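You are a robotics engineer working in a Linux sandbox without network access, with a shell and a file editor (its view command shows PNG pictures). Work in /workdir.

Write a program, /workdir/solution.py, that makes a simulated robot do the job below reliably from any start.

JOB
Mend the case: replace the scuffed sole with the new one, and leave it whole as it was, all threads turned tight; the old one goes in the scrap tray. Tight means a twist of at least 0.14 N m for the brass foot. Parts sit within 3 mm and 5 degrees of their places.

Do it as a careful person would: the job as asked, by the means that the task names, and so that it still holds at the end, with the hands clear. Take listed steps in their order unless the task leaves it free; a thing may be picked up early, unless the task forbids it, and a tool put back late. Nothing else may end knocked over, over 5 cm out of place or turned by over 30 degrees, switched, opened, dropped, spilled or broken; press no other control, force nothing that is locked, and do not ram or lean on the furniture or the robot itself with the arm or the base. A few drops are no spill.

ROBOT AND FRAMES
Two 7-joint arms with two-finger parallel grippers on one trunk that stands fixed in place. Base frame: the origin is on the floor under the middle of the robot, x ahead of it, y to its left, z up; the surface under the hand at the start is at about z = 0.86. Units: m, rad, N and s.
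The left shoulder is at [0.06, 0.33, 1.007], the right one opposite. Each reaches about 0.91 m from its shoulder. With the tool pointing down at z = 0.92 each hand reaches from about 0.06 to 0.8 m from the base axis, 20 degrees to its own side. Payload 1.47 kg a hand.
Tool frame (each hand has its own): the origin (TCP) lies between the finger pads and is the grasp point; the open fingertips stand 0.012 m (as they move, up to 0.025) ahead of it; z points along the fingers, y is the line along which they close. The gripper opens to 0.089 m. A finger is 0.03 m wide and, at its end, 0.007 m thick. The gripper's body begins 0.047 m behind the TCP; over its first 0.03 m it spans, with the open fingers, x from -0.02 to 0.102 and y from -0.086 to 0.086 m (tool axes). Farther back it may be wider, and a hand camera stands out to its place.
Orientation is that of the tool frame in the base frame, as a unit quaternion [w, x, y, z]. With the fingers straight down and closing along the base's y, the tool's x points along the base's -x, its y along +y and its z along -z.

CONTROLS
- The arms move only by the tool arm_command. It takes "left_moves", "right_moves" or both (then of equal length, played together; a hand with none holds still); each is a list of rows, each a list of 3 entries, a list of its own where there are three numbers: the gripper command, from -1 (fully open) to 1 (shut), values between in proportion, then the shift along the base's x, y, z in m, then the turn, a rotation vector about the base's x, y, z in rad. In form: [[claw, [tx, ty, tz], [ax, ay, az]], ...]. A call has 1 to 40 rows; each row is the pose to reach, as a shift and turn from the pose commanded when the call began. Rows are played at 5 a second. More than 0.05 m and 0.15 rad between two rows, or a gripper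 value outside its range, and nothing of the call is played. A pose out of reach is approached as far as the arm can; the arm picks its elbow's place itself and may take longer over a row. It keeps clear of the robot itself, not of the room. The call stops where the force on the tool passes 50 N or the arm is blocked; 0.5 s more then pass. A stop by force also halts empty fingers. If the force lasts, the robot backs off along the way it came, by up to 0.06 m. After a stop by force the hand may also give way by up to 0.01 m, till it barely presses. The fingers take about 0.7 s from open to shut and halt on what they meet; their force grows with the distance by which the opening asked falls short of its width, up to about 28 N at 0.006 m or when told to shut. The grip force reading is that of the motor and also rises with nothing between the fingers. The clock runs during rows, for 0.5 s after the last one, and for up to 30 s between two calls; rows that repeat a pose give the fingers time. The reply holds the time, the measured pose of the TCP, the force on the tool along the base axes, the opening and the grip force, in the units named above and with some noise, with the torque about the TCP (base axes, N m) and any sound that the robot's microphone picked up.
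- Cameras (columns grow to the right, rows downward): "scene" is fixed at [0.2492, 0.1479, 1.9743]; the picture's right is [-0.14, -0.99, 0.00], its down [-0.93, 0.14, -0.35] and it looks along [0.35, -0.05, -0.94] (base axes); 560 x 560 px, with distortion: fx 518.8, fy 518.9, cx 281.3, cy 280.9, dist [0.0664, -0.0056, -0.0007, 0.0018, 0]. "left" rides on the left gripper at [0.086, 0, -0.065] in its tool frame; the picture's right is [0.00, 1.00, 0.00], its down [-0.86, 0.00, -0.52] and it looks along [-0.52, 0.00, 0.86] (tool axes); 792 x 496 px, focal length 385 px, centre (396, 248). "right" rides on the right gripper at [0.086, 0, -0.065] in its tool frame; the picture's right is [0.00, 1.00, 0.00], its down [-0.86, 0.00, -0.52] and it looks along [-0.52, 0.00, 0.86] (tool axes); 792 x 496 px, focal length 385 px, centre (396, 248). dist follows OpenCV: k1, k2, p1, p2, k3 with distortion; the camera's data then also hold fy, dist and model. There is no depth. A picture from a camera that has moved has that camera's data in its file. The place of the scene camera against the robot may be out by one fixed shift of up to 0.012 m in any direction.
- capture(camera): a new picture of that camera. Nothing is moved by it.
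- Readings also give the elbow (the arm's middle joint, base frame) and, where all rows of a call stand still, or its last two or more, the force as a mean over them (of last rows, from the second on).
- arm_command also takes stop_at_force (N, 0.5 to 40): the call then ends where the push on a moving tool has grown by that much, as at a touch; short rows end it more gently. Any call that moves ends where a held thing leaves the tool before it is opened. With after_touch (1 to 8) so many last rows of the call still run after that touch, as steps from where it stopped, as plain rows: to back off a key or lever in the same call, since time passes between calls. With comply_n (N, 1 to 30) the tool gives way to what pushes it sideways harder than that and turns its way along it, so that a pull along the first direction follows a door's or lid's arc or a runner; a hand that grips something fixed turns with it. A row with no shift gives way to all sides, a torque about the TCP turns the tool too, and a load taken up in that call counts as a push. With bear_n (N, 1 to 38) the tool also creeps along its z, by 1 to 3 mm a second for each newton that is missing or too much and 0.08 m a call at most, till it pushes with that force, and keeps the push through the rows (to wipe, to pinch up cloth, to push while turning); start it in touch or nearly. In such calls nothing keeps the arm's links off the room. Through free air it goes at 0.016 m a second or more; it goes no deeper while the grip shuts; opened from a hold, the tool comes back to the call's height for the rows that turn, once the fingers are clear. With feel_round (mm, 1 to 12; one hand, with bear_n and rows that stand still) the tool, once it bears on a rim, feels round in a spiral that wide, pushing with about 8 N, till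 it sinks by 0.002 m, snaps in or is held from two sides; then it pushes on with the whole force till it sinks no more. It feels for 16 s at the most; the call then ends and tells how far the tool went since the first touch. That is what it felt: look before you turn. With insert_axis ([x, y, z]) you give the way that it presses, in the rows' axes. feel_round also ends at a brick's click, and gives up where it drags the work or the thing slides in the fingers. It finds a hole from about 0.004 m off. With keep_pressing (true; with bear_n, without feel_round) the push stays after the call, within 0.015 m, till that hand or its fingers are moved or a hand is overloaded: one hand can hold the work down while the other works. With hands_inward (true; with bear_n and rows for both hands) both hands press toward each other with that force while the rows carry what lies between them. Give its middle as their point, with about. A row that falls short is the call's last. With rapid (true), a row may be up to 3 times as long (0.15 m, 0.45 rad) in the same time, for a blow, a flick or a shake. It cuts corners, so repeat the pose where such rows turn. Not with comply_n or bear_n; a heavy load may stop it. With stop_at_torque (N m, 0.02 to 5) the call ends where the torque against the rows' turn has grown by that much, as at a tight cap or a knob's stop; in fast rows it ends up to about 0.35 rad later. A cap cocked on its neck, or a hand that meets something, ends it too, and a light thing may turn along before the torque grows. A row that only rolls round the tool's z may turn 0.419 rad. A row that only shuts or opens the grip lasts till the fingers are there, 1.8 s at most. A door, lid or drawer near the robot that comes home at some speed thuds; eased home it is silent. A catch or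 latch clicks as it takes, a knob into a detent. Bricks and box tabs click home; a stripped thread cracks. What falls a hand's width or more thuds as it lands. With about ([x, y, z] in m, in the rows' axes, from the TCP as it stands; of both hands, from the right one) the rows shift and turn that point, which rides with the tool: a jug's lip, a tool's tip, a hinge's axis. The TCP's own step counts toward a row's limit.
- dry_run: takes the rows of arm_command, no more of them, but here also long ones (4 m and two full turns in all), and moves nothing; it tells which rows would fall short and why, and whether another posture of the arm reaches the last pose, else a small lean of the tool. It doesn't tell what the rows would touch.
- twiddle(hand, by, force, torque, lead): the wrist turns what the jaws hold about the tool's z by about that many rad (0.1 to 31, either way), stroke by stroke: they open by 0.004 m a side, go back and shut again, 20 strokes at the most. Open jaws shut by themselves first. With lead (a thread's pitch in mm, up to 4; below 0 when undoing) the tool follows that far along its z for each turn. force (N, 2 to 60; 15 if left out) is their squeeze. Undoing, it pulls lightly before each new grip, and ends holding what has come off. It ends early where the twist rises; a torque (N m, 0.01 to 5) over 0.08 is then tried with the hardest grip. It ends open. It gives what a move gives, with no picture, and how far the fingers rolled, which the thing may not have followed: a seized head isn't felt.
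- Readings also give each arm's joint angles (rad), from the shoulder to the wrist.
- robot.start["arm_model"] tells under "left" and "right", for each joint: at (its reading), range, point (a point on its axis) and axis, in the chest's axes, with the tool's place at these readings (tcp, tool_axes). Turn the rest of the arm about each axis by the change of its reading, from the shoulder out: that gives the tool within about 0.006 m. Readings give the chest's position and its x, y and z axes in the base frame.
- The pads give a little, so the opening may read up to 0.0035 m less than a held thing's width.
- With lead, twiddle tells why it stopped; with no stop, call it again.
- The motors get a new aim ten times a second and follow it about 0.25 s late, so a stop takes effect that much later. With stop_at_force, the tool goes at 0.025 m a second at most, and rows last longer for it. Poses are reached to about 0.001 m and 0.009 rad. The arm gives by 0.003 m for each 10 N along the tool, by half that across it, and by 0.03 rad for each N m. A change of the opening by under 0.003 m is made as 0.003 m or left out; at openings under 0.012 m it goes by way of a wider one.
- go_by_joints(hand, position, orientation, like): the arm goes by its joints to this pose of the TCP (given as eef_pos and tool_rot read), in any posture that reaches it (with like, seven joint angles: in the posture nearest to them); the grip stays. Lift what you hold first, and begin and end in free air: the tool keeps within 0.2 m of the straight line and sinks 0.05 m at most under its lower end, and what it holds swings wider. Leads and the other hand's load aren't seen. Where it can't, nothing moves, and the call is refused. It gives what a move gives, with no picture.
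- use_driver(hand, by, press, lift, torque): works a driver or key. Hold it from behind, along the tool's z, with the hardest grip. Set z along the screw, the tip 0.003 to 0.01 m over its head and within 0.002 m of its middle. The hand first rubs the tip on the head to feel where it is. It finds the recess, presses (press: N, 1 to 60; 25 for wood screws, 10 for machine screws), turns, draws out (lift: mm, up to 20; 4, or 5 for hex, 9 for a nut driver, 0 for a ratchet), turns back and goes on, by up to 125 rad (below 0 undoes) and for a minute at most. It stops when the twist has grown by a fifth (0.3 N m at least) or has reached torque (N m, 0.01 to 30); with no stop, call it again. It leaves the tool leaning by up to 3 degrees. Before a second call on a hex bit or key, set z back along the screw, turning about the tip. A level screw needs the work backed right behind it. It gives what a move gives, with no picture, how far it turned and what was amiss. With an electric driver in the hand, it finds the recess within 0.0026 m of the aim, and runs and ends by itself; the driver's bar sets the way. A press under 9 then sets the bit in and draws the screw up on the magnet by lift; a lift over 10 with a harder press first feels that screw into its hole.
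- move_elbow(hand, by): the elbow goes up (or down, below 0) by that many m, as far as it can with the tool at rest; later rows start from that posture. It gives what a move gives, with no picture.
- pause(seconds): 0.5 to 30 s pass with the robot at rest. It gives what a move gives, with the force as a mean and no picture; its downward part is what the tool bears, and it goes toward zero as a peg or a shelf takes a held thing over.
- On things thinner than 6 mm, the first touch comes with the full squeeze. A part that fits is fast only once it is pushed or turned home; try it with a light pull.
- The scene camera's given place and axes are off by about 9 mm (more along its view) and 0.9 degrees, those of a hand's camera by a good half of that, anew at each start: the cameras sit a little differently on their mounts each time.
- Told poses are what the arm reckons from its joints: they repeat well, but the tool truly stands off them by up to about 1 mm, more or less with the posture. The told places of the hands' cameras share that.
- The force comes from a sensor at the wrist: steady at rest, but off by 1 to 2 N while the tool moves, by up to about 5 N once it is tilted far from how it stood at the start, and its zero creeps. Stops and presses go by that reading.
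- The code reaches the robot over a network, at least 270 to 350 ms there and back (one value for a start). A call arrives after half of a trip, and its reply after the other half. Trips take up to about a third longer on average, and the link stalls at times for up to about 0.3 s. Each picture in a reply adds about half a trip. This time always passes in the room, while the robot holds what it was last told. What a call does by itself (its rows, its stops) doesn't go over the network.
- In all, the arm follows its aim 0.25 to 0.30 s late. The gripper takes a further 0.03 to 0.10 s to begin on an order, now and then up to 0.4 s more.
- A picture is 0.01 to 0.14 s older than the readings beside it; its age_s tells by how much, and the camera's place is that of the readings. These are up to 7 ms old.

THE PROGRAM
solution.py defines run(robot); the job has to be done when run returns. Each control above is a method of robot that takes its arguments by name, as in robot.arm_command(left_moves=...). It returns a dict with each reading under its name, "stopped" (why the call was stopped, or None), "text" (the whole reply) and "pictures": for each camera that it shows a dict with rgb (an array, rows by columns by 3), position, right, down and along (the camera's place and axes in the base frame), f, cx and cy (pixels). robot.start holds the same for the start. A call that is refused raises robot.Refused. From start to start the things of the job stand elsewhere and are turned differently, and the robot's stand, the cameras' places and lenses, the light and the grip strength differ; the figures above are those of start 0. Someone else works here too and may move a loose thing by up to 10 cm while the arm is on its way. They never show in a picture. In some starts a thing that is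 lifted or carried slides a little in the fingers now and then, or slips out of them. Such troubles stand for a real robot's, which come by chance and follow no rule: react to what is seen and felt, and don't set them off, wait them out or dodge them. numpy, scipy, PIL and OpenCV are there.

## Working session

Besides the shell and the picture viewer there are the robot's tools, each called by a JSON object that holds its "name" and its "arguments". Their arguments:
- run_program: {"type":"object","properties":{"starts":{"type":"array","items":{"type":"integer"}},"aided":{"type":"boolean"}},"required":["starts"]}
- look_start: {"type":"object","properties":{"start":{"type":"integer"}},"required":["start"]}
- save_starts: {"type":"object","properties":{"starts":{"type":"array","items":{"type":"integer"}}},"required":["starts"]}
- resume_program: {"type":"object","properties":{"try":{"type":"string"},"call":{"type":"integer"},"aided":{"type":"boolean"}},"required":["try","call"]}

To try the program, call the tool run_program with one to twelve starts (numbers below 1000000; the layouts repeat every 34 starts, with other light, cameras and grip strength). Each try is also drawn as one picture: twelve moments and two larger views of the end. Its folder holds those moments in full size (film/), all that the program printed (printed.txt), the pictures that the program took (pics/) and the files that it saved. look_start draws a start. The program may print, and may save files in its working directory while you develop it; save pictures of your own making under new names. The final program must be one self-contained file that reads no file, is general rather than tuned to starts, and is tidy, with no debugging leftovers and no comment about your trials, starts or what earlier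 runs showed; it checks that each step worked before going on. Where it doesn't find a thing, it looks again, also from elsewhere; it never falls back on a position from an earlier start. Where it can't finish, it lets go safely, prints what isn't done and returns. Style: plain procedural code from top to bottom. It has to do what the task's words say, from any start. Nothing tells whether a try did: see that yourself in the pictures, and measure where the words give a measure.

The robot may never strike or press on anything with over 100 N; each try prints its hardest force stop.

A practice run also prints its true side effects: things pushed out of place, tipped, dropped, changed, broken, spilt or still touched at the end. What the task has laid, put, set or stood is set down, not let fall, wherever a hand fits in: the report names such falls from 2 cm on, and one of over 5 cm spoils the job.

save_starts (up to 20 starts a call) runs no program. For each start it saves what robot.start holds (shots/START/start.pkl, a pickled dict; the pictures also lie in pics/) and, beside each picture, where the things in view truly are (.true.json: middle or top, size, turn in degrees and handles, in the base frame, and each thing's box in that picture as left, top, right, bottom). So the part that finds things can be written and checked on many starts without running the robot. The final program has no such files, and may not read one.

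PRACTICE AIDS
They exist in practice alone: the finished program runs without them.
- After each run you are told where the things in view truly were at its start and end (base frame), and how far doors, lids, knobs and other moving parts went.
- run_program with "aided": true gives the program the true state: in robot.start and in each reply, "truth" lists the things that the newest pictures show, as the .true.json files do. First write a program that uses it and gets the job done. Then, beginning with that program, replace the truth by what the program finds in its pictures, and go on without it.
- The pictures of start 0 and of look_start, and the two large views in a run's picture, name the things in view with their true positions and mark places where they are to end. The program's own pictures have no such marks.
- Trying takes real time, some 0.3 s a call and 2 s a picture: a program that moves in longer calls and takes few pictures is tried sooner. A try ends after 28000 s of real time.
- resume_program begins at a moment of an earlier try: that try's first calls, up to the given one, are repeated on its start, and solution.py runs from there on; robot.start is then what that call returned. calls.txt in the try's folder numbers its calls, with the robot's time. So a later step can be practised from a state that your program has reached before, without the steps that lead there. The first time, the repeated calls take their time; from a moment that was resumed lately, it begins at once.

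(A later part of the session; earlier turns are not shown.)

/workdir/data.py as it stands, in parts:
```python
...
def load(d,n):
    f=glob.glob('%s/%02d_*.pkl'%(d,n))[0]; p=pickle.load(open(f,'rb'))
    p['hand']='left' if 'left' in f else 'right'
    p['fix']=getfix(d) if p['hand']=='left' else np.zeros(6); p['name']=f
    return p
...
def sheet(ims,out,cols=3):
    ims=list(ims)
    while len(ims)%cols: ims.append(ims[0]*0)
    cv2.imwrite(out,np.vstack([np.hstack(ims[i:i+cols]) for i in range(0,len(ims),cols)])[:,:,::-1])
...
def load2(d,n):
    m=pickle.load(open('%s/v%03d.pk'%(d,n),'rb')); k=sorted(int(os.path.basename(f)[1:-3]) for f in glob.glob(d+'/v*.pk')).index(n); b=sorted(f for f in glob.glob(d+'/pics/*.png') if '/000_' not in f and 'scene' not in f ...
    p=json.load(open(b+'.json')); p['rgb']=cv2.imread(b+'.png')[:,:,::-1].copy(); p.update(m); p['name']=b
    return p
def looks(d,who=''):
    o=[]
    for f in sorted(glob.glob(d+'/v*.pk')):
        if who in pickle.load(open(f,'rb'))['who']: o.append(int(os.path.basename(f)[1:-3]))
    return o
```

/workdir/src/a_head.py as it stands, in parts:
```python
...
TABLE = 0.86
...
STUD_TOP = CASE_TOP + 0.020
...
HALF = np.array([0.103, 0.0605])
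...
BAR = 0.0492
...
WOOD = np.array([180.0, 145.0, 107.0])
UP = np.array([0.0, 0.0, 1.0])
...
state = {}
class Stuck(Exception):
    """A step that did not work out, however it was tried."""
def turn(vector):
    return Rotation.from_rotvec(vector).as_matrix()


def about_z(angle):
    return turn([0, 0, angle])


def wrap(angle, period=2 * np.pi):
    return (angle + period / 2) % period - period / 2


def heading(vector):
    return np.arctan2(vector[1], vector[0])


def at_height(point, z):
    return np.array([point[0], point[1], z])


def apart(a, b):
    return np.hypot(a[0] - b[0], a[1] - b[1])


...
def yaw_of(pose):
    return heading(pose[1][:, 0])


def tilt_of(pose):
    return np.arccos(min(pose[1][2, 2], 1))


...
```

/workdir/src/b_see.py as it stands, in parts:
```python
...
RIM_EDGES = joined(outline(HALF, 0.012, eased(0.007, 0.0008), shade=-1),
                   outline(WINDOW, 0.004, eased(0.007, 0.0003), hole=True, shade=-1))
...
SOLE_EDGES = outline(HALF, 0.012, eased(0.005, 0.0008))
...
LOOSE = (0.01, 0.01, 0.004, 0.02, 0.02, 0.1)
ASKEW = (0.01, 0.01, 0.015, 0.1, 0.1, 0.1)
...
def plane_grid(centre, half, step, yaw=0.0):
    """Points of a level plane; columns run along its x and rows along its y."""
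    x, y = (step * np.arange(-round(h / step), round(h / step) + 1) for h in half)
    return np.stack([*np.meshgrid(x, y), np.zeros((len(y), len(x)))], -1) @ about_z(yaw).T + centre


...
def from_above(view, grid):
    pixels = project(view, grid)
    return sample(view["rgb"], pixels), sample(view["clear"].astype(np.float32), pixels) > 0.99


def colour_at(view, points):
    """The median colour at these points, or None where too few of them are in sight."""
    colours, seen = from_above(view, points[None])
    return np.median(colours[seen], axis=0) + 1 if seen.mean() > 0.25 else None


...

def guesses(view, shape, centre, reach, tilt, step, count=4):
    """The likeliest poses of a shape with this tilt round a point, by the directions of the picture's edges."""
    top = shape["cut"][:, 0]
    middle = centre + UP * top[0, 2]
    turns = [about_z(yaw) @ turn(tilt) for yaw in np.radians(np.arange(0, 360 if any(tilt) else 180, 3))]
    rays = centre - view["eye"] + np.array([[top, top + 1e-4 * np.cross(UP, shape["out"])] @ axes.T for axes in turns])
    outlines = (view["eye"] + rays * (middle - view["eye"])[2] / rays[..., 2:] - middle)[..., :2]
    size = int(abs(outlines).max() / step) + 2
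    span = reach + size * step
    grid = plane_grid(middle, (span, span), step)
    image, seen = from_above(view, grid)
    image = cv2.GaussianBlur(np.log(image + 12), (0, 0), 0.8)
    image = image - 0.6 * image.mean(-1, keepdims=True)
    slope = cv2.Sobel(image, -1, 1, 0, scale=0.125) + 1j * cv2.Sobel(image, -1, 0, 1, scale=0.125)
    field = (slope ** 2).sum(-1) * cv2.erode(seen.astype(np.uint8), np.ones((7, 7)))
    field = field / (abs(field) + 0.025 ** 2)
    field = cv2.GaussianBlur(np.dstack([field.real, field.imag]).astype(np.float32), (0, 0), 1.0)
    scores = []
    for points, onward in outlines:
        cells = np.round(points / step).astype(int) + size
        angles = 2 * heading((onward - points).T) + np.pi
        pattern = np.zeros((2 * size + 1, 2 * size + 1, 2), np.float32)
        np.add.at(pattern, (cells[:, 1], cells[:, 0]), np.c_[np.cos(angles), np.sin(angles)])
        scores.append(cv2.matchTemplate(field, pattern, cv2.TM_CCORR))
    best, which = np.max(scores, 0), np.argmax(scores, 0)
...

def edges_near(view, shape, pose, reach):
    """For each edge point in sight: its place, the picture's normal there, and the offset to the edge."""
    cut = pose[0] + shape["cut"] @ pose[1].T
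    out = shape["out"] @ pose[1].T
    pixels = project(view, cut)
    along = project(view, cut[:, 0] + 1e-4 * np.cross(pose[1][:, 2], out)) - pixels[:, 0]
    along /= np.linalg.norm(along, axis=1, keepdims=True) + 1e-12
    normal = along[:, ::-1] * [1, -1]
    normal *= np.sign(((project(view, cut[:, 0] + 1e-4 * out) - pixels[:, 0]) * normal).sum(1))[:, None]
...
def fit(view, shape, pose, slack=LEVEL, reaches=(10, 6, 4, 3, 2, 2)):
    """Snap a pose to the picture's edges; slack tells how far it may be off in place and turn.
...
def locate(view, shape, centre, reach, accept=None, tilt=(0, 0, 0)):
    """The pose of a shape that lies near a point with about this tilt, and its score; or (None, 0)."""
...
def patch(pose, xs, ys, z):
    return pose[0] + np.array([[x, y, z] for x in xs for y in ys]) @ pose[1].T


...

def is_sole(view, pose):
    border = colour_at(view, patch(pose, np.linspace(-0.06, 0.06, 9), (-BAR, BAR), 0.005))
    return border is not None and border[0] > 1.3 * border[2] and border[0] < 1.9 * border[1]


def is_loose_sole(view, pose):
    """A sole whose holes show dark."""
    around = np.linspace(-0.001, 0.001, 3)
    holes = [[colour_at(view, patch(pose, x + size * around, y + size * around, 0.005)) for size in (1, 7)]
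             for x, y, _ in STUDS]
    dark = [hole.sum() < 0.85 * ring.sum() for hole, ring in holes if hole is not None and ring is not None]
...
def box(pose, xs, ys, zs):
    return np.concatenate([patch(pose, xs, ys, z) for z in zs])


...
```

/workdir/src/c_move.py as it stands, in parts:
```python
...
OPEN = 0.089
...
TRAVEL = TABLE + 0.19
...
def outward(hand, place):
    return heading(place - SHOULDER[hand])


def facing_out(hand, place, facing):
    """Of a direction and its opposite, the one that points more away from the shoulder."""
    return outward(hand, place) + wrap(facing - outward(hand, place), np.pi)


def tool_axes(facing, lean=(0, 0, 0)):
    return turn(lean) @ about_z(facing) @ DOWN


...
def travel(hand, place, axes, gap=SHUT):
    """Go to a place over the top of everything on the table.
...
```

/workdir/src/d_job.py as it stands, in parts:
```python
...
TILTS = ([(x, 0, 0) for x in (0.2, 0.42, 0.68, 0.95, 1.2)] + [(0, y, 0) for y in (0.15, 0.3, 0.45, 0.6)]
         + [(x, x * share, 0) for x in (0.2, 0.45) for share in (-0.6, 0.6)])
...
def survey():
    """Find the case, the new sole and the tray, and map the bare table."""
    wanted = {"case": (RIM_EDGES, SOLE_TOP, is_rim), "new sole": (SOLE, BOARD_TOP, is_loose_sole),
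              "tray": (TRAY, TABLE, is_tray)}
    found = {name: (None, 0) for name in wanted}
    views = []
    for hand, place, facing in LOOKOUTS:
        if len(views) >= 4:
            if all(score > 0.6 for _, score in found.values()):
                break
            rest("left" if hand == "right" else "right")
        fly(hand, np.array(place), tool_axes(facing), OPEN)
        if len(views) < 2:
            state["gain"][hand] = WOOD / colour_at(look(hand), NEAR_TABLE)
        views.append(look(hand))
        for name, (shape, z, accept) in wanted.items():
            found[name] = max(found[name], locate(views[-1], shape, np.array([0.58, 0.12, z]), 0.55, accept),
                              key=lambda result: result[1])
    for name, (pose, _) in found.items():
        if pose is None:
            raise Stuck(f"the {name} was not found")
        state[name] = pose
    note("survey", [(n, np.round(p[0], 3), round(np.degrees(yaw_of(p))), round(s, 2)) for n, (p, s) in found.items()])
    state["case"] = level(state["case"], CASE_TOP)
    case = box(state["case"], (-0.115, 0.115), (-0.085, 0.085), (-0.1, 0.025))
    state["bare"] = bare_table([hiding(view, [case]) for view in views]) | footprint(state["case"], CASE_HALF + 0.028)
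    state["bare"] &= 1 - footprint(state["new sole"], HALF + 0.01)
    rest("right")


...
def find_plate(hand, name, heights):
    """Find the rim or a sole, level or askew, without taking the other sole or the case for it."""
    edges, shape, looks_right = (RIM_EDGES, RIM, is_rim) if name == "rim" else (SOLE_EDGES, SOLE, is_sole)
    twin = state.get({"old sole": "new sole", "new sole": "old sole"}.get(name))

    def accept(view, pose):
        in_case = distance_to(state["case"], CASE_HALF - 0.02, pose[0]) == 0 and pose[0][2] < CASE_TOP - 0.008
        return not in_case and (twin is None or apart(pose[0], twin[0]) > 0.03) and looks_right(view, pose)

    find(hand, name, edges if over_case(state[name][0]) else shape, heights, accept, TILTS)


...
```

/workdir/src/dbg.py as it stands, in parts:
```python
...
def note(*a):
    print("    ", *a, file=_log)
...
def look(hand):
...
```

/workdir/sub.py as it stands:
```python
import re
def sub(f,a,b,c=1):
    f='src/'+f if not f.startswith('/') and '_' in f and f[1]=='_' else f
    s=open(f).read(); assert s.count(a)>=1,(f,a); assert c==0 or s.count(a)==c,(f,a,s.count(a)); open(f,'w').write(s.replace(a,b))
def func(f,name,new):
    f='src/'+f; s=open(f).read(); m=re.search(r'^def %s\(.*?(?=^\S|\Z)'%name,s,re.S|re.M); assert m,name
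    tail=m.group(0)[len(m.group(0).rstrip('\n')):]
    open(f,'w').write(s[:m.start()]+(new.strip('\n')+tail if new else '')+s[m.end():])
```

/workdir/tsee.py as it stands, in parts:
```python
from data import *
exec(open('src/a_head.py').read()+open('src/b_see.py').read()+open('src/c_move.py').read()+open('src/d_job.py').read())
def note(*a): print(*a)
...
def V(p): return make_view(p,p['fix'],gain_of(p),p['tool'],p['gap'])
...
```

```bash
cd /workdir && python -c "
from data import *
ims=[cv2.imread('runs/018_start28/pics/%s.png'%n)[:,:,::-1] for n in ('409_left','411_left','413_left','415_left')]
s=cv2.imread('runs/018_start28/pics/407_scene.png')[:,:,::-1]
s=cv2.resize(s[150:400,80:480],(792,496))
sheet(ims[:3]+[s],'pics/a.png',2)"
```

```text
(no output)
```

View /workdir/pics/a.png

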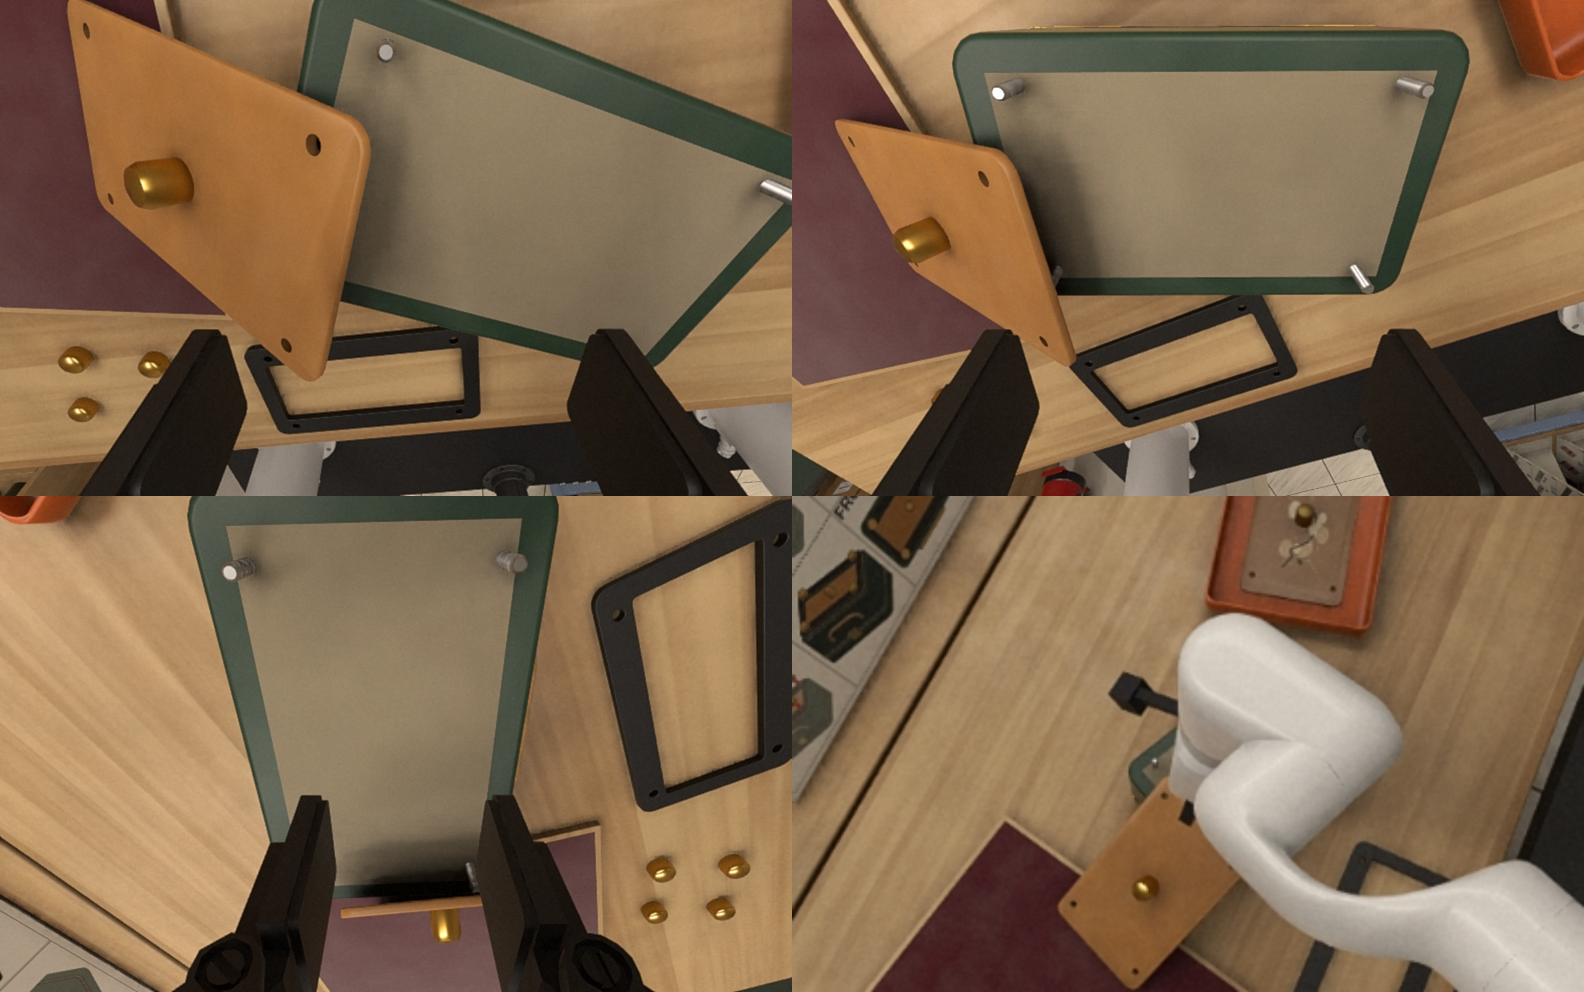

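```bash
cd /workdir && cat > t13.py <<'E'
from tsee import *
import time
d='runs/018_start28'
for n in (179,181):
    p=load2(d,n); v=V(p); place=p['tool'][0]
    ims=[]
    for tilt in TILTS:
        rise = abs(turn(tilt)[2, :2]) @ HALF
        for reach in (0.13,0.2):
            t=time.time()
            pose,s=locate(v,SOLE_EDGES,at_height(place,TABLE+rise),reach,None,tilt)
            if pose: print(n,np.round(tilt,2),reach,np.round(pose[0]*1000),round(np.degrees(yaw_of(pose))),round(np.degrees(tilt_of(pose))),round(s,2),is_sole(v,pose),round(time.time()-t,2))
E
python t13.py
```

```text
179 [0.   0.15 0.  ] 0.2 [493. 296. 877.] -118 12 0.58 True 0.48
179 [0.  0.3 0. ] 0.13 [594. 228. 885.] -118 17 0.36 True 0.55
179 [ 0.2  -0.12  0.  ] 0.13 [575. 221. 881.] 87 16 0.32 True 0.44
179 [ 0.2  -0.12  0.  ] 0.2 [491. 288. 876.] 62 23 0.49 True 0.57
179 [0.2  0.12 0.  ] 0.13 [596. 233. 881.] -118 12 0.35 True 0.44
179 [0.2  0.12 0.  ] 0.2 [492. 304. 888.] -110 15 0.38 True 0.55
181 [0.2 0.  0. ] 0.2 [306. 164. 862.] 90 1 0.65 False 0.43
181 [0.42 0.   0.  ] 0.13 [468.  88. 873.] -21 26 0.56 True 0.32
181 [0.42 0.   0.  ] 0.2 [327.  92. 882.] 69 21 0.57 False 0.44
181 [0.68 0.   0.  ] 0.2 [347. 118. 898.] -101 25 0.51 True 0.44
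181 [0.95 0.   0.  ] 0.2 [341.  87. 900.] 63 64 0.52 False 0.48
181 [1.2 0.  0. ] 0.13 [555. -16. 917.] -115 74 0.32 False 0.38
181 [1.2 0.  0. ] 0.2 [555. -16. 917.] -115 74 0.32 False 0.47
181 [0.   0.15 0.  ] 0.2 [306. 164. 861.] -90 0 0.65 False 0.43
181 [0.   0.45 0.  ] 0.13 [489.  34. 907.] 65 24 0.55 True 0.36
181 [0.   0.45 0.  ] 0.2 [489.  34. 907.] 65 24 0.55 True 0.49
181 [ 0.2  -0.12  0.  ] 0.2 [317. 166. 877.] 85 6 0.48 True 0.43
181 [0.2  0.12 0.  ] 0.13 [468.  88. 872.] -21 25 0.57 True 0.33
181 [0.2  0.12 0.  ] 0.2 [325.  93. 878.] 71 19 0.57 False 0.45
181 [0.45 0.27 0.  ] 0.13 [486.  27. 923.] 65 12 0.62 True 0.39
181 [0.45 0.27 0.  ] 0.2 [486.  27. 923.] 65 12 0.62 True 0.48
```

```bash
cd /workdir && cat > t14.py <<'E'
# brass share at the knob for the true sole poses
from tsee import *
import sys
def brassy(c):
    ratio=(c+4)/WOOD
    return (ratio[...,2]<0.66*ratio[...,1])&(ratio[...,1]>0.68*ratio[...,0])
def share(view,pose):
    a=np.linspace(-0.007,0.007,5)
    col,seen=from_above(view,box(pose,a,a,(0.012,0.02))[None])
    return (brassy(col)[seen].mean() if seen.mean()>.25 else np.nan)
for d in sorted(glob.glob('runs/012*')+glob.glob('runs/017*')+glob.glob('runs/018*')):
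    o=[];f=[]
    for n in looks(d):
        m=pickle.load(open('%s/v%03d.pk'%(d,n),'rb'))
        if not any(w in m['who'] for w in ('survey','find<','pick_plate')) or not m['truth']: continue
        p=load2(d,n); v=V(p)
        for x in p['truth']:
            if x['name'] in('new sole','scuffed sole') and 'centre' in x and x.get('tilt',0)==0 and (apart(x['centre'],p['tool'][0])<.05 or 'survey' in m['who']):
                pose=np.array(x['centre'])-UP*.014,about_z(np.radians(x['yaw']))
                pose,on,ins=fit(v,SOLE_EDGES,pose,LOOSE,(14,10,8,6,4,3,2,2))
                if on>.6 and ins>.45:
                    o.append(share(v,pose)); f.append(share(v,(pose[0]+pose[1]@[.04,0,0],pose[1])))
    print(d,len(o),np.round(np.sort(o)[:4],2),np.isnan(o).sum(),np.round(np.nanmax(f+[0]),2))
E
python t14.py
```

```text
runs/012_start0 32 [0.18 0.18 0.18 0.18] 0 0.04
runs/012_start1 32 [0.16 0.18 0.2  0.22] 0 0.0
runs/012_start10 31 [0.2  0.2  0.22 0.22] 2 0.0
runs/012_start11 30 [0.02 0.02 0.02 0.02] 0 0.08
runs/012_start12 13 [0.32 0.32 0.34 0.36] 1 0.0
runs/012_start15 35 [0.14 0.16 0.18 0.18] 0 0.0
runs/012_start2 33 [0.02 0.1  0.12 0.22] 0 0.0
runs/012_start22 32 [0.14 0.16 0.18 0.18] 0 0.0
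runs/012_start3 31 [0.14 0.18 0.18 0.18] 0 0.0
runs/012_start5 31 [0.18 0.18 0.18 0.18] 0 0.02
runs/012_start6 32 [0.18 0.2  0.2  0.2 ] 1 0.0
runs/012_start8 33 [0.16 0.16 0.16 0.18] 1 0.1
runs/017_start11 17 [0.1  0.12 0.16 0.18] 0 0.06
runs/017_start17 19 [0.   0.   0.   0.16] 4 0.04
runs/017_start23 17 [0.04 0.18 0.18 0.18] 4 0.0
runs/017_start24 13 [0.18 0.26 0.3  0.3 ] 0 0.0
runs/017_start25 18 [0.18 0.2  0.29 0.3 ] 2 0.0
runs/017_start26 19 [0.14 0.18 0.26 0.28] 2 0.0
runs/017_start27 17 [0.16 0.18 0.18 0.18] 2 0.0
runs/017_start28 16 [0.2  0.2  0.2  0.22] 0 0.0
runs/017_start29 16 [0.   0.06 0.18 0.18] 0 0.02
runs/017_start30 18 [0.16 0.16 0.18 0.18] 2 0.0
runs/017_start31 15 [0.14 0.18 0.18 0.18] 0 0.02
runs/017_start33 18 [0.16 0.2  0.26 0.26] 0 0.0
runs/018_start28 8 [0.   0.1  0.18 0.2 ] 0 0.0
```

```bash
cd /workdir && cat > t14.py <<'E'
from tsee import *
import sys
R=[]
for d in sorted(glob.glob('runs/012*')+glob.glob('runs/017*')+glob.glob('runs/018*')):
    for n in looks(d):
        m=pickle.load(open('%s/v%03d.pk'%(d,n),'rb'))
        if not any(w in m['who'] for w in ('survey','find<','pick_plate')) or not m['truth']: continue
        p=load2(d,n); v=V(p)
        for x in p['truth']:
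            if x['name'] in('new sole','scuffed sole') and 'centre' in x and x.get('tilt',0)==0 and (apart(x['centre'],p['tool'][0])<.05 or 'survey' in m['who']):
                pose=np.array(x['centre'])-UP*.014,about_z(np.radians(x['yaw']))
                pose,on,ins=fit(v,SOLE_EDGES,pose,LOOSE,(14,10,8,6,4,3,2,2))
                if on>.6 and ins>.45:
                    R.append((d,n,x['name'],m['who'],pose))
pickle.dump(R,open('pics/soles.pk','wb'))
ims=[]
for d,n,name,who,pose in R[::6][:96]:
    v=V(load2(d,n)); im,seen=from_above(v,plane_grid(pose[0]+UP*.016,(.03,.03),.0005)); im=np.clip(im,0,255).astype(np.uint8).copy(); ims.append(im)
sheet(ims,'pics/a.png',12)
E
python t14.py
```

```text
(no output)
```

View /workdir/pics/a.png

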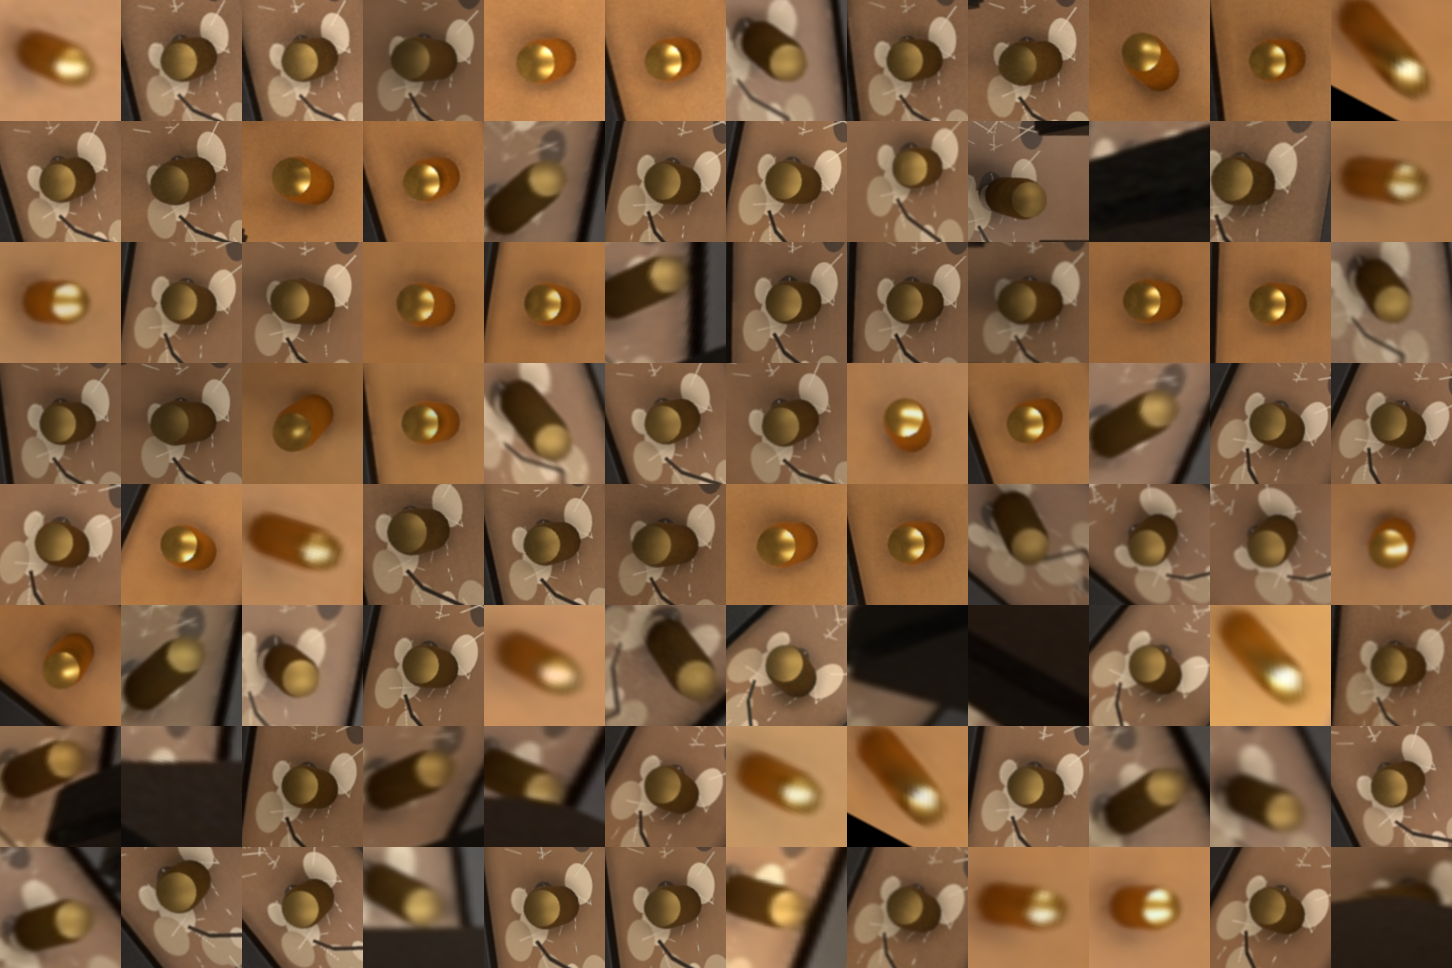

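```bash
cd /workdir && cat > t15.py <<'E'
from tsee import *
R=pickle.load(open('pics/soles.pk','rb'))
def share(view,pose):
    a=np.linspace(-0.007,0.007,5)
    border = colour_at(view, patch(pose, np.linspace(-0.06, 0.06, 9), (-BAR, BAR), 0.005))
    plain = colour_at(view, patch(pose, np.linspace(-0.06, 0.06, 6), (-0.03, 0.03), 0.005))
    col,seen=from_above(view,box(pose,a,a,(0.012,0.02))[None])
    if plain is None or seen.mean()<.5: return np.nan
    return (col[seen][:,2]<0.7*plain[2]).mean()
o=[];f=[]
for d,n,name,who,pose in R:
    v=V(load2(d,n)); o.append(share(v,pose)); f.append(share(v,(pose[0]+pose[1]@[.04,0,0],pose[1])))
o=np.array(o);f=np.array(f)
print(np.isnan(o).sum(),len(o)); 
for i in np.argsort(o)[:12]: print(R[i][:4],o[i])
print(np.nanpercentile(f,[50,90,99,100]))
E
python t15.py
```

```text
23 576
('runs/012_start2', 6, 'scuffed sole', 'look<survey<run') 0.08
('runs/012_start2', 4, 'scuffed sole', 'look<survey<run') 0.14
('runs/012_start11', 4, 'scuffed sole', 'look<survey<run') 0.16
('runs/012_start1', 4, 'scuffed sole', 'look<survey<run') 0.16
('runs/017_start11', 5, 'scuffed sole', 'look<survey<get_ready') 0.16
('runs/017_start11', 6, 'scuffed sole', 'look<survey<get_ready') 0.18
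('runs/012_start8', 8, 'scuffed sole', 'look<survey<run') 0.22
('runs/017_start27', 3, 'scuffed sole', 'look<survey<get_ready') 0.22
('runs/012_start22', 4, 'scuffed sole', 'look<survey<run') 0.22
('runs/017_start29', 15, 'scuffed sole', 'look<find<find_case') 0.24
('runs/017_start26', 8, 'scuffed sole', 'look<survey<get_ready') 0.24
('runs/017_start23', 15, 'scuffed sole', 'look<find<find_case') 0.24
[0.   0.   0.14 0.34]
```

```bash
cd /workdir && cat > t13.py <<'E'
from tsee import *
import time,inspect
d='runs/018_start28'
src=open('src/b_see.py').read()
g=src[src.index('def guesses'):src.index('def edges_near')]
p=load2(d,179); v=V(p)
ax=about_z(np.radians(-111))@turn([0,np.radians(-36),0])
for s in (1,-1):
    ax=about_z(np.radians(-111))@turn([0,s*np.radians(36),0])
    print(fit(v,SOLE_EDGES,(np.array([.543,.217,.939])-.014*ax[:,2],ax),ASKEW,(22,18,14,10,8,6,4,3,2,2)))
for blur in (1.0,2.0):
  exec(g.replace("(0, 0), 1.0)","(0, 0), %s)"%blur))
  for n in (179,181):
    p=load2(d,n); v=V(p); place=p['tool'][0]
    for z,tilt in ((.928,.63),(.918,.6),(.935,.75),(.925,.5)):
        G=guesses(v,SOLE_EDGES,at_height(place,z),.2,(0,tilt,0),.003,30)
        print(blur,n,z,tilt,[(i,np.round(x[0][:2]*1000).tolist(),round(np.degrees(yaw_of(x)))) for i,x in enumerate(G) if apart(x[0],[.54,.209])<.025])
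E
python t13.py
```

```text
bash:  6745 Killed                     python t13.py
```

```bash
cd /workdir && free -m; ps aux --sort=-rss | head -5 | cut -c1-200; (ulimit -v 4000000; python -u t13.py 2>&1 | tail -30)
```

```text
               total        used        free      shared  buff/cache   available
Mem:            3984         232        3851          13          49        3752
Swap:              0           0           0
USER       PID %CPU %MEM    VSZ   RSS TTY      STAT START   TIME COMMAND
root         1  0.3  0.3  65424 13628 ?        S<Ll Jan01   1:29 /process_api --firecracker-init --addr 0.0.0.0:2024 --max-ws-buffer-size 32768 --block-local-connections --log-vsock-port 5002 --contro
agent     6766  0.0  0.1   7112  4236 ?        R    00:08   0:00 ps aux --sort=-rss
agent      450  0.0  0.0   6308  3716 ?        Ss   Jan01   0:00 bash /dev/fd/3
((array([0.54594901, 0.22468243, 0.92767376]), array([[-0.28992576,  0.93358043, -0.2106434 ],
       [-0.75528243, -0.35836795, -0.54874481],
       [-0.58778525,  0.        ,  0.80901699]])), np.float64(0.0), np.float64(0.0))
((array([0.54181961, 0.2061069 , 0.93193516]), array([[-0.30714417,  0.93025705,  0.20070943],
       [-0.75381465, -0.36655053,  0.54534776],
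       [ 0.58088375,  0.01620268,  0.81382525]])), np.float64(0.08333333333333333), np.float64(0.3116883116883117))
1.0 179 0.928 0.63 []
1.0 179 0.918 0.6 []
Traceback (most recent call last):
  File "/workdir/t13.py", line 16, in <module>
    G=guesses(v,SOLE_EDGES,at_height(place,z),.2,(0,tilt,0),.003,30)
  File "<string>", line 10, in guesses
  File "<string>", line 198, in plane_grid
numpy._core._exceptions._ArrayMemoryError: Unable to allocate 3.26 GiB for an array with shape (20915, 20915) and data type float64
```

```bash
cd /workdir && ls runs/018_start28/pics/*.png | grep -vc scene; ls runs/018_start28/v*.pk | wc -l; ls runs/012_start0/pics/*.png | wc -l;  ls runs/012_start0/v*.pk | wc -l; ls runs/012_start0/pics | head -5; head -3 runs/018_start28/calls.txt; grep -n capture runs/018_start28/calls.txt | sed -n '25,40p'; python - <<'E'
import json
print(json.load(open('/workdir/runs/018_start28/pics/409_left.json')))
E
```

```text
70
69
74
71
000_left.json
000_left.png
000_right.json
000_right.png
000_scene.json
1 1.6 s arm_command
2 1.9 s capture
3 2.5 s capture
182:182 403.3 s capture
192:192 421.8 s capture
194:194 424.4 s capture
196:196 427.1 s capture
199:199 432.1 s capture
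208:208 449.4 s capture
215:215 461.7 s capture
218:218 465.7 s capture
228:228 484.2 s capture
230:230 486.6 s capture
232:232 490.0 s capture
234:234 493.9 s capture
243:243 512.0 s capture
251:251 527.5 s capture
253:253 529.8 s capture
255:255 532.1 s capture
{'position': [0.6001, 0.0973, 1.1151], 'right': [-0.1304, -0.9914, 0.0052], 'down': [-0.8493, 0.1145, 0.5153], 'along': [-0.5115, 0.0627, -0.857], 'f': 384.8, 'cx': 396.0, 'cy': 248.0, 'age_s': 0.117}
```

```bash
cd /workdir && python - <<'E'
s=open('data.py').read()
s=s.replace("k=sorted(int(os.path.basename(f)[1:-3]) for f in glob.glob(d+'/v*.pk')).index(n); b=","K=sorted(int(os.path.basename(f)[1:-3]) for f in glob.glob(d+'/v*.pk')); k=K.index(n)-len(K); b=")
open('data.py','w').write(s)
from sub import *
sub('b_see.py',"""    outlines = (view["eye"] + rays * (middle - view["eye"])[2] / rays[..., 2:] - middle)[..., :2]
""","""    outlines = np.clip(view["eye"] + rays * (middle - view["eye"])[2] / rays[..., 2:] - middle, -0.35, 0.35)[..., :2]
""")
E
(ulimit -v 3000000; python -u t13.py 2>&1 | tail -30)
```

```text
((array([0.52918192, 0.2160453 , 0.9375201 ]), array([[-0.41002056,  0.88297971, -0.22853878],
       [-0.72748761, -0.46774109, -0.50197614],
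       [-0.55013173, -0.03956141,  0.83414026]])), np.float64(0.12264150943396226), np.float64(0.6883116883116883))
((array([0.53984736, 0.20944781, 0.92749867]), array([[-0.29341584,  0.93186201,  0.21340184],
       [-0.75590181, -0.36281015,  0.54495985],
       [ 0.58525174, -0.00141099,  0.81085043]])), np.float64(0.972972972972973), np.float64(0.961038961038961))
1.0 179 0.928 0.63 []
1.0 179 0.918 0.6 []
1.0 179 0.935 0.75 []
1.0 179 0.925 0.5 []
1.0 181 0.928 0.63 []
1.0 181 0.918 0.6 []
1.0 181 0.935 0.75 [(23, [525.0, 217.0], -39)]
1.0 181 0.925 0.5 []
2.0 179 0.928 0.63 []
2.0 179 0.918 0.6 []
2.0 179 0.935 0.75 []
2.0 179 0.925 0.5 []
2.0 181 0.928 0.63 []
2.0 181 0.918 0.6 []
2.0 181 0.935 0.75 []
2.0 181 0.925 0.5 []
```

```bash
cd /workdir && python - <<'E'
from sub import *
func('b_see.py','guesses','''
def level_guesses(view, shape, centre, reach):
    """The likeliest level poses of a shape round a point, by the directions of the picture's edges."""
    top = shape["cut"][:, 0]
    step = 0.003 if reach > 0.2 else 0.002
    size = int(np.linalg.norm(top, axis=1).max() / step) + 2
    span = reach + size * step
    grid = plane_grid(centre + UP * top[0, 2], (span, span), step)
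    image, seen = from_above(view, grid)
    image = cv2.GaussianBlur(np.log(image + 12), (0, 0), 0.8)
    image = image - 0.6 * image.mean(-1, keepdims=True)
    slope = cv2.Sobel(image, -1, 1, 0, scale=0.125) + 1j * cv2.Sobel(image, -1, 0, 1, scale=0.125)
    field = (slope ** 2).sum(-1) * cv2.erode(seen.astype(np.uint8), np.ones((7, 7)))
    field = field / (abs(field) + 0.025 ** 2)
    field = cv2.GaussianBlur(np.dstack([field.real, field.imag]).astype(np.float32), (0, 0), 1.0)
    turns = [about_z(yaw) for yaw in np.radians(np.arange(0, 180, 3))]
    scores = []
    for axes in turns:
        cells = np.round(top @ axes.T / step).astype(int) + size
        angles = 2 * heading(axes @ shape["out"].T)
        pattern = np.zeros((2 * size + 1, 2 * size + 1, 2), np.float32)
        np.add.at(pattern, (cells[:, 1], cells[:, 0]), np.c_[np.cos(angles), np.sin(angles)])
        scores.append(cv2.matchTemplate(field, pattern, cv2.TM_CCORR))
    best, which = np.max(scores, 0), np.argmax(scores, 0)
    poses = []
    for _ in range(4):
        row, column = np.unravel_index(best.argmax(), best.shape)
        poses.append((at_height(grid[row + size, column + size], centre[2]), turns[which[row, column]]))
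        cv2.circle(best, (int(column), int(row)), 4, -1e9, -1)
    return poses


def straight_edges(view):
    """The rays to both ends of the picture's longest straight edges."""
    image = np.log(view["rgb"] + 12)
    channels = 90 * image.mean(-1) - 240, 250 * (image[..., 0] - image[..., 2]) - 30
    found = [cv2.createLineSegmentDetector().detect(np.clip(channel, 0, 255).astype(np.uint8))[0] for channel in channels]
    ends = np.concatenate([np.zeros((0, 1, 4))] + [lines for lines in found if lines is not None]).reshape(-1, 2, 2)
    ends = ends[np.argsort(-np.linalg.norm(ends[:, 0] - ends[:, 1], axis=1))]
    rays = np.dstack([(ends - view["centre"]) / view["f"], np.ones((len(ends), 2))]) @ view["axes"].T
    middles = np.clip(ends.mean(1), 0, np.array(view["clear"].shape[::-1]) - 1).astype(int)
    return unit(rays[view["clear"][middles[:, 1], middles[:, 0]] > 0][:60])


def askew_guesses(view, centre, reach):
    """Poses of a plate at any tilt round a point, each with three straight edges of the picture as its sides."""
    rays = straight_edges(view)
    sheets = unit(np.cross(rays[:, 0], rays[:, 1]))
    a, b, c = np.indices([len(rays)] * 3).reshape(3, -1)
    sides = np.c_[a, b, c][(a < c) & (b != a) & (b != c)]
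    along = unit(np.cross(sheets[sides[:, 0]], sheets[sides[:, 2]]))
    normal = unit(np.cross(along, np.cross(along, sheets[sides[:, 1]])))
    normal *= np.sign(normal[:, 2:])
    axes = np.stack([along, np.cross(normal, along), normal], -1)
    ends = np.einsum("nsei,nij->nsej", rays[sides], axes)
    facing = (ends[..., 2] < -0.1).all((1, 2)) & (normal[:, 2] > 0.15)
    axes, ends = axes[facing], ends[facing] / -ends[facing][..., 2:]
    guesses = []
    for half, quarter in ((HALF, np.eye(3)), (HALF[::-1], about_z(np.pi / 2))):
        points = ends * (2 * half[1] / (abs(ends[:, 0, 0, 1] - ends[:, 2, 0, 1]) + 1e-9))[:, None, None, None]
        x = points[:, 1, 0, 0] + half[0] * np.sign(points[:, ::2, :, 0].mean((1, 2)) - points[:, 1, 0, 0])
        middle = np.c_[x, points[:, ::2, 0, 1].mean(1), points[:, 0, 0, 2] - 0.004]
        places = view["eye"] + np.einsum("nij,nj->ni", axes, middle)
        lowest = places[:, 2] - abs(axes[:, 2, :2]) @ half
        likely = (abs(points - middle[:, None, None])[..., :2] < half + 0.004).all((1, 2, 3))
        likely &= (lowest > TABLE - 0.025) & (lowest < STUD_TOP + 0.015) & (apart(places.T, centre) < reach)
        lengths = np.linalg.norm(points[:, :, 0] - points[:, :, 1], axis=-1)
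        guesses += zip(np.sqrt(lengths[likely]).sum(1), places[likely], axes[likely] @ quarter)
    poses = []
    for _, place, axes in sorted(guesses, key=lambda guess: -guess[0]):
        if len(poses) < 60 and all(np.linalg.norm(place - at) + 0.05 * abs(abs(axes.T @ other) - np.eye(3)).max() > 0.012 for at, other in poses):
            poses.append((place, axes))
    return poses
''')
func('b_see.py','locate','''
def best_fit(view, shape, guesses, slack, accept):
    """The best acceptable pose that these guesses snap to, and its score; or (None, 0)."""
    best = None, 0
    for guess in guesses:
        pose, on_edge, in_sight = fit(view, shape, guess, slack, (14, 10, 8, 6, 4, 3, 2, 2))
        if on_edge > 0.55 and in_sight > 0.45 and on_edge * in_sight > best[1] and (not accept or accept(view, pose)):
            best = pose, on_edge * in_sight
    return best


def locate(view, shape, centre, reach, accept):
    """The pose of a shape that lies level near a point, and its score."""
    return best_fit(view, shape, level_guesses(view, shape, centre, reach), LOOSE, accept)
''')
sub('a_head.py','''def heading(vector):''','''def unit(vectors):
    return vectors / (np.linalg.norm(vectors, axis=-1, keepdims=True) + 1e-12)


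def heading(vector):''')
func('b_see.py','is_sole','''
def is_sole(view, pose):
    """A brown plate whose middle, where it is in sight, has a knob."""
    plain = colour_at(view, patch(pose, np.linspace(-0.06, 0.06, 9), (-BAR, BAR), 0.005))
    if plain is None or not 1.3 * plain[2] < plain[0] < 1.9 * plain[1]:
        return False
    around = np.linspace(-0.007, 0.007, 5)
    knob, seen = from_above(view, box(pose, around, around, (0.012, 0.02))[None])
    return seen.mean() < 0.5 or (knob[seen][:, 2] < 0.7 * plain[2]).mean() > 0.2
''')
E
cat > t13.py <<'E'
from tsee import *
import time,sys
def true_pose(x,name):
    return x
def test(d,n,name,show=None):
    p=load2(d,n); v=V(p); place=p['tool'][0]
    shape,acc=(RIM_EDGES,is_rim) if name=='guard rim' else (SOLE_EDGES,is_sole)
    t=time.time(); G=askew_guesses(v,place,.25); t1=time.time()-t
    pose,s=best_fit(v,shape,G,ASKEW,acc); t=time.time()-t
    x=[x for x in p['truth'] if x['name']==name and 'centre' in x][0]
    print(d,n,name,len(G),'%.1f %.1f'%(t1,t),pose and (np.round(pose[0]*1000),round(np.degrees(yaw_of(pose))),round(np.degrees(tilt_of(pose)))),round(s,2),'TRUE',np.round(np.array(x['centre'])*1000),x['yaw'],x.get('tilt'))
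if __name__=='__main__':
  d='runs/018_start28'
  for n in looks(d,'find_plate'):
    p=load2(d,n); test(d,n,'guard rim' if n<10 else 'scuffed sole' if n<160 else 'new sole')
E
(ulimit -v 3000000; python -u t13.py 2>&1 | tail -50)
```

```text
runs/018_start28 16 scuffed sole 60 0.2 0.8 (array([361., 117., 912.]), -113, 36) 0.58 TRUE [508.  51. 974.] -116.0 0
runs/018_start28 18 scuffed sole 58 0.3 0.9 (array([410., 142., 930.]), 66, 26) 0.55 TRUE [508.  51. 974.] -116.0 0
runs/018_start28 51 scuffed sole 60 0.2 0.8 (array([465.,   4., 976.]), -106, 9) 0.95 TRUE [467.   6. 991.] -107.0 9
runs/018_start28 53 scuffed sole 60 0.2 0.9 (array([465.,   4., 977.]), -106, 9) 0.97 TRUE [467.   6. 991.] -107.0 9
runs/018_start28 72 scuffed sole 60 0.2 0.8 (array([ 301., -184.,  861.]), 90, 1) 0.95 TRUE [ 305. -181.  874.] -91.0 0
runs/018_start28 89 scuffed sole 60 0.1 0.7 (array([ 304., -181.,  859.]), -91, 0) 1.0 TRUE [ 305. -181.  874.] -91.0 0
runs/018_start28 97 scuffed sole 60 0.2 0.8 (array([ 286., -260.,  866.]), 87, 4) 0.97 TRUE [ 285. -261.  874.] -92.0 0
runs/018_start28 99 scuffed sole 60 0.1 0.7 (array([ 285., -259.,  859.]), 88, 3) 0.83 TRUE [ 285. -261.  874.] -92.0 0
runs/018_start28 115 scuffed sole 60 0.2 0.8 (array([ 415., -264.,  875.]), 97, 14) 0.95 TRUE [ 413. -265.  890.] -83.0 14
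runs/018_start28 117 scuffed sole 60 0.2 0.8 (array([ 415., -264.,  875.]), 97, 15) 0.92 TRUE [ 413. -265.  890.] -83.0 14
runs/018_start28 139 scuffed sole 60 0.2 0.8 (array([ 306., -180.,  859.]), 90, 1) 0.91 TRUE [ 307. -180.  874.] -90.0 0
runs/018_start28 160 new sole 60 0.2 0.8 (array([ 569., -263.,  862.]), 104, 1) 0.99 TRUE [626. 378. 882.] -17.0 0
runs/018_start28 163 new sole 60 0.2 0.8 (array([626., 377., 867.]), -17, 0) 1.0 TRUE [626. 378. 882.] -17.0 0
runs/018_start28 179 new sole 60 0.2 0.8 (array([540., 209., 928.]), -111, 36) 0.94 TRUE [543. 217. 939.] -111.0 36
runs/018_start28 181 new sole 60 0.2 0.8 (array([540., 210., 928.]), -111, 36) 0.87 TRUE [543. 217. 939.] -111.0 36
runs/018_start28 185 new sole 60 0.2 0.8 (array([540., 208., 929.]), -111, 36) 0.64 TRUE [543. 217. 939.] -111.0 36
runs/018_start28 189 new sole 60 0.2 0.8 (array([ 503.,   43., 1001.]), -121, 23) 0.51 TRUE [543. 217. 939.] -111.0 36
runs/018_start28 191 new sole 60 0.2 0.8 (array([540., 209., 928.]), 69, 36) 0.87 TRUE [543. 217. 939.] -111.0 36
runs/018_start28 193 new sole 39 0.2 0.6 (array([284., 155., 936.]), -180, 2) 0.55 TRUE [543. 217. 939.] -111.0 36
runs/018_start28 195 new sole 60 0.2 0.8 (array([232., 176., 964.]), 90, 0) 0.49 TRUE [543. 217. 939.] -111.0 36
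runs/018_start28 209 new sole 56 0.2 0.7 (array([232., 177., 963.]), 90, 0) 0.5 TRUE [543. 217. 939.] -111.0 36
runs/018_start28 223 new sole 60 0.2 0.8 (array([234., 198., 966.]), 90, 1) 0.51 TRUE [543. 217. 939.] -111.0 36
runs/018_start28 237 new sole 60 0.2 0.8 (array([232., 177., 964.]), 90, 0) 0.51 TRUE [543. 217. 939.] -111.0 36
runs/018_start28 239 new sole 60 0.2 0.8 (array([ 244.,  197., 1053.]), -99, 67) 0.43 TRUE [543. 217. 939.] -111.0 36
runs/018_start28 241 new sole 38 0.1 0.5 None 0 TRUE [543. 217. 939.] -111.0 36
runs/018_start28 243 new sole 43 0.1 0.6 (array([176., 162., 961.]), 0, 1) 0.4 TRUE [543. 217. 939.] -111.0 36
runs/018_start28 245 new sole 48 0.2 0.6 None 0 TRUE [543. 217. 939.] -111.0 36
runs/018_start28 247 new sole 38 0.1 0.5 (array([247., 323., 978.]), -99, 22) 0.4 TRUE [543. 217. 939.] -111.0 36
runs/018_start28 249 new sole 59 0.2 0.8 (array([230., 177., 964.]), 90, 0) 0.51 TRUE [543. 217. 939.] -111.0 36
runs/018_start28 251 new sole 60 0.2 0.8 (array([ 279.,   83., 1027.]), -172, 24) 0.4 TRUE [543. 217. 939.] -111.0 36
runs/018_start28 253 new sole 25 0.1 0.4 None 0 TRUE [543. 217. 939.] -111.0 36
runs/018_start28 255 new sole 28 0.2 0.4 (array([ 230.,   -6., 1018.]), 100, 50) 0.3 TRUE [543. 217. 939.] -111.0 36
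runs/018_start28 257 new sole 60 0.2 0.8 (array([ 161.,  172., 1060.]), 24, 74) 0.3 TRUE [543. 217. 939.] -111.0 36
runs/018_start28 259 new sole 43 0.2 0.6 (array([ 227.,  190., 1074.]), -101, 67) 0.47 TRUE [543. 217. 939.] -111.0 36
```

```bash
cd /workdir && python - <<'E'
from sub import *
import re
func('d_job.py','find','''
def find(hand, name, shape, heights, accept, askew=False):
    """Look closely at a thing, where it was last seen or else from all round there; returns the picture."""
    last = state[name]
    guess = at_height(last[0], heights[0]), last[1]
    above, start = at_height(last[0], TRAVEL + 0.06), outward(hand, last[0])
    lookouts = [(above + out * about_z(start + a)[:, 0], start + a)
                for out, a in ((0, 0), (0.12, 1.5), (0.12, -1.5), (0.12, 0), (0.1, 2.9))]
    for _ in range(12):
        if guess is not None:
            place = at_height(guess[0], max(guess[0][2] + 0.125, TRAVEL))
            facing = heading(guess[1][:, 2]) if tilt_of(guess) > 0.5 else facing_out(hand, place, yaw_of(guess) + np.pi / 2)
        elif lookouts:
            place, facing = lookouts.pop(0)
        else:
            break
        with suppress(Stuck):
            travel(hand, place, tool_axes(facing), OPEN)
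        view = look(hand)
        found = None, 0
        for z in heights:
            if found[1] < 0.75:
                found = max(found, locate(view, shape, at_height(place, z), 0.13 if guess else 0.25, accept), key=score_of)
        if askew and found[1] < 0.85:
            leaning = best_fit(view, shape, askew_guesses(view, place, 0.35), ASKEW, accept)
            found = leaning if leaning[1] > max(found[1], 0.6) else found
        pose = found[0]
        note("find", name, pose and (np.round(pose[0] * 1000, 1), round(np.degrees(yaw_of(pose)), 2), round(np.degrees(tilt_of(pose)))), round(found[1], 2))
        if pose and guess and apart(pose[0], guess[0]) < 0.03 and abs(wrap(yaw_of(pose) - yaw_of(guess), np.pi)) < 0.3:
            state[name] = pose[0], pose[1] @ about_z(np.pi * (pose[1][:, 0] @ last[1][:, 0] < 0))
            return view
        guess = pose
    raise Stuck(f"the {name} was not found")
''')
s=open('src/d_job.py').read()
s=re.sub(r"TILTS = \(.*?\n.*?\n","",s,1)
s=s.replace("heights, accept, TILTS)","heights, accept, askew=True)")
s=s.replace("""locate(views[-1], shape, np.array([0.58, 0.12, z]), 0.55, accept),
                              key=lambda result: result[1])""","""locate(views[-1], shape, np.array([0.58, 0.12, z]), 0.55, accept), key=score_of)""")
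s=s.replace("key=lambda result: result[1])","key=score_of)")
open('src/d_job.py','w').write(s)
sub('b_see.py','''def best_fit(''','''def score_of(result):
    return result[1]


def best_fit(''')
E
grep -n "TILTS\|score_of" src/*.py | cut -c1-160; sed -n 1,10p src/d_job.py; python lint.py 2>&1 | tail
```

```text
src/b_see.py:263:def score_of(result):
src/d_job.py:30:            found[name] = max(found[name], locate(views[-1], shape, np.array([0.58, 0.12, z]), 0.55, accept), key=score_of)
src/d_job.py:64:                found = max(found, locate(view, shape, at_height(place, z), 0.13 if guess else 0.25, accept), key=score_of)
src/d_job.py:338:                                for wide in ((), (30, 22), (50, 40, 30, 22))), key=score_of)
src/d_job.py:413:                best = max(best, (pose, on_edge), key=score_of)
# ---------------------------------------------------------------- knowing where things are

LOOKOUTS = [("left", (0.24, 0.30, 1.26), np.pi + 0.3), ("right", (0.24, -0.10, 1.26), np.pi),
            ("right", (0.48, -0.12, 1.20), np.pi), ("left", (0.50, 0.36, 1.21), np.pi + 0.3),
            ("right", (0.62, -0.20, 1.25), 0.2), ("left", (0.62, 0.15, 1.25), -0.3), ("left", (0.62, 0.45, 1.25), 0.2)]
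NEAR_TABLE = plane_grid(np.array([0.36, 0.1, TABLE]), (0.08, 0.35), 0.01).reshape(-1, 3)
REST = {"left": np.array([0.30, 0.48, 1.17]), "right": np.array([0.30, -0.48, 1.17])}


def rest(hand):
shadows x in find_foot
shadows y in find_foot
shadows y in square_axes
shadows x in fit_over_studs
shadows y in fit_over_studs
unused local t in call
shadows x in call
shadows x in _wrap
shadows x in carry_plate
unused local number in screw_foot_on<stdin>:38: DeprecationWarning: 'count' is passed as positional argument
```

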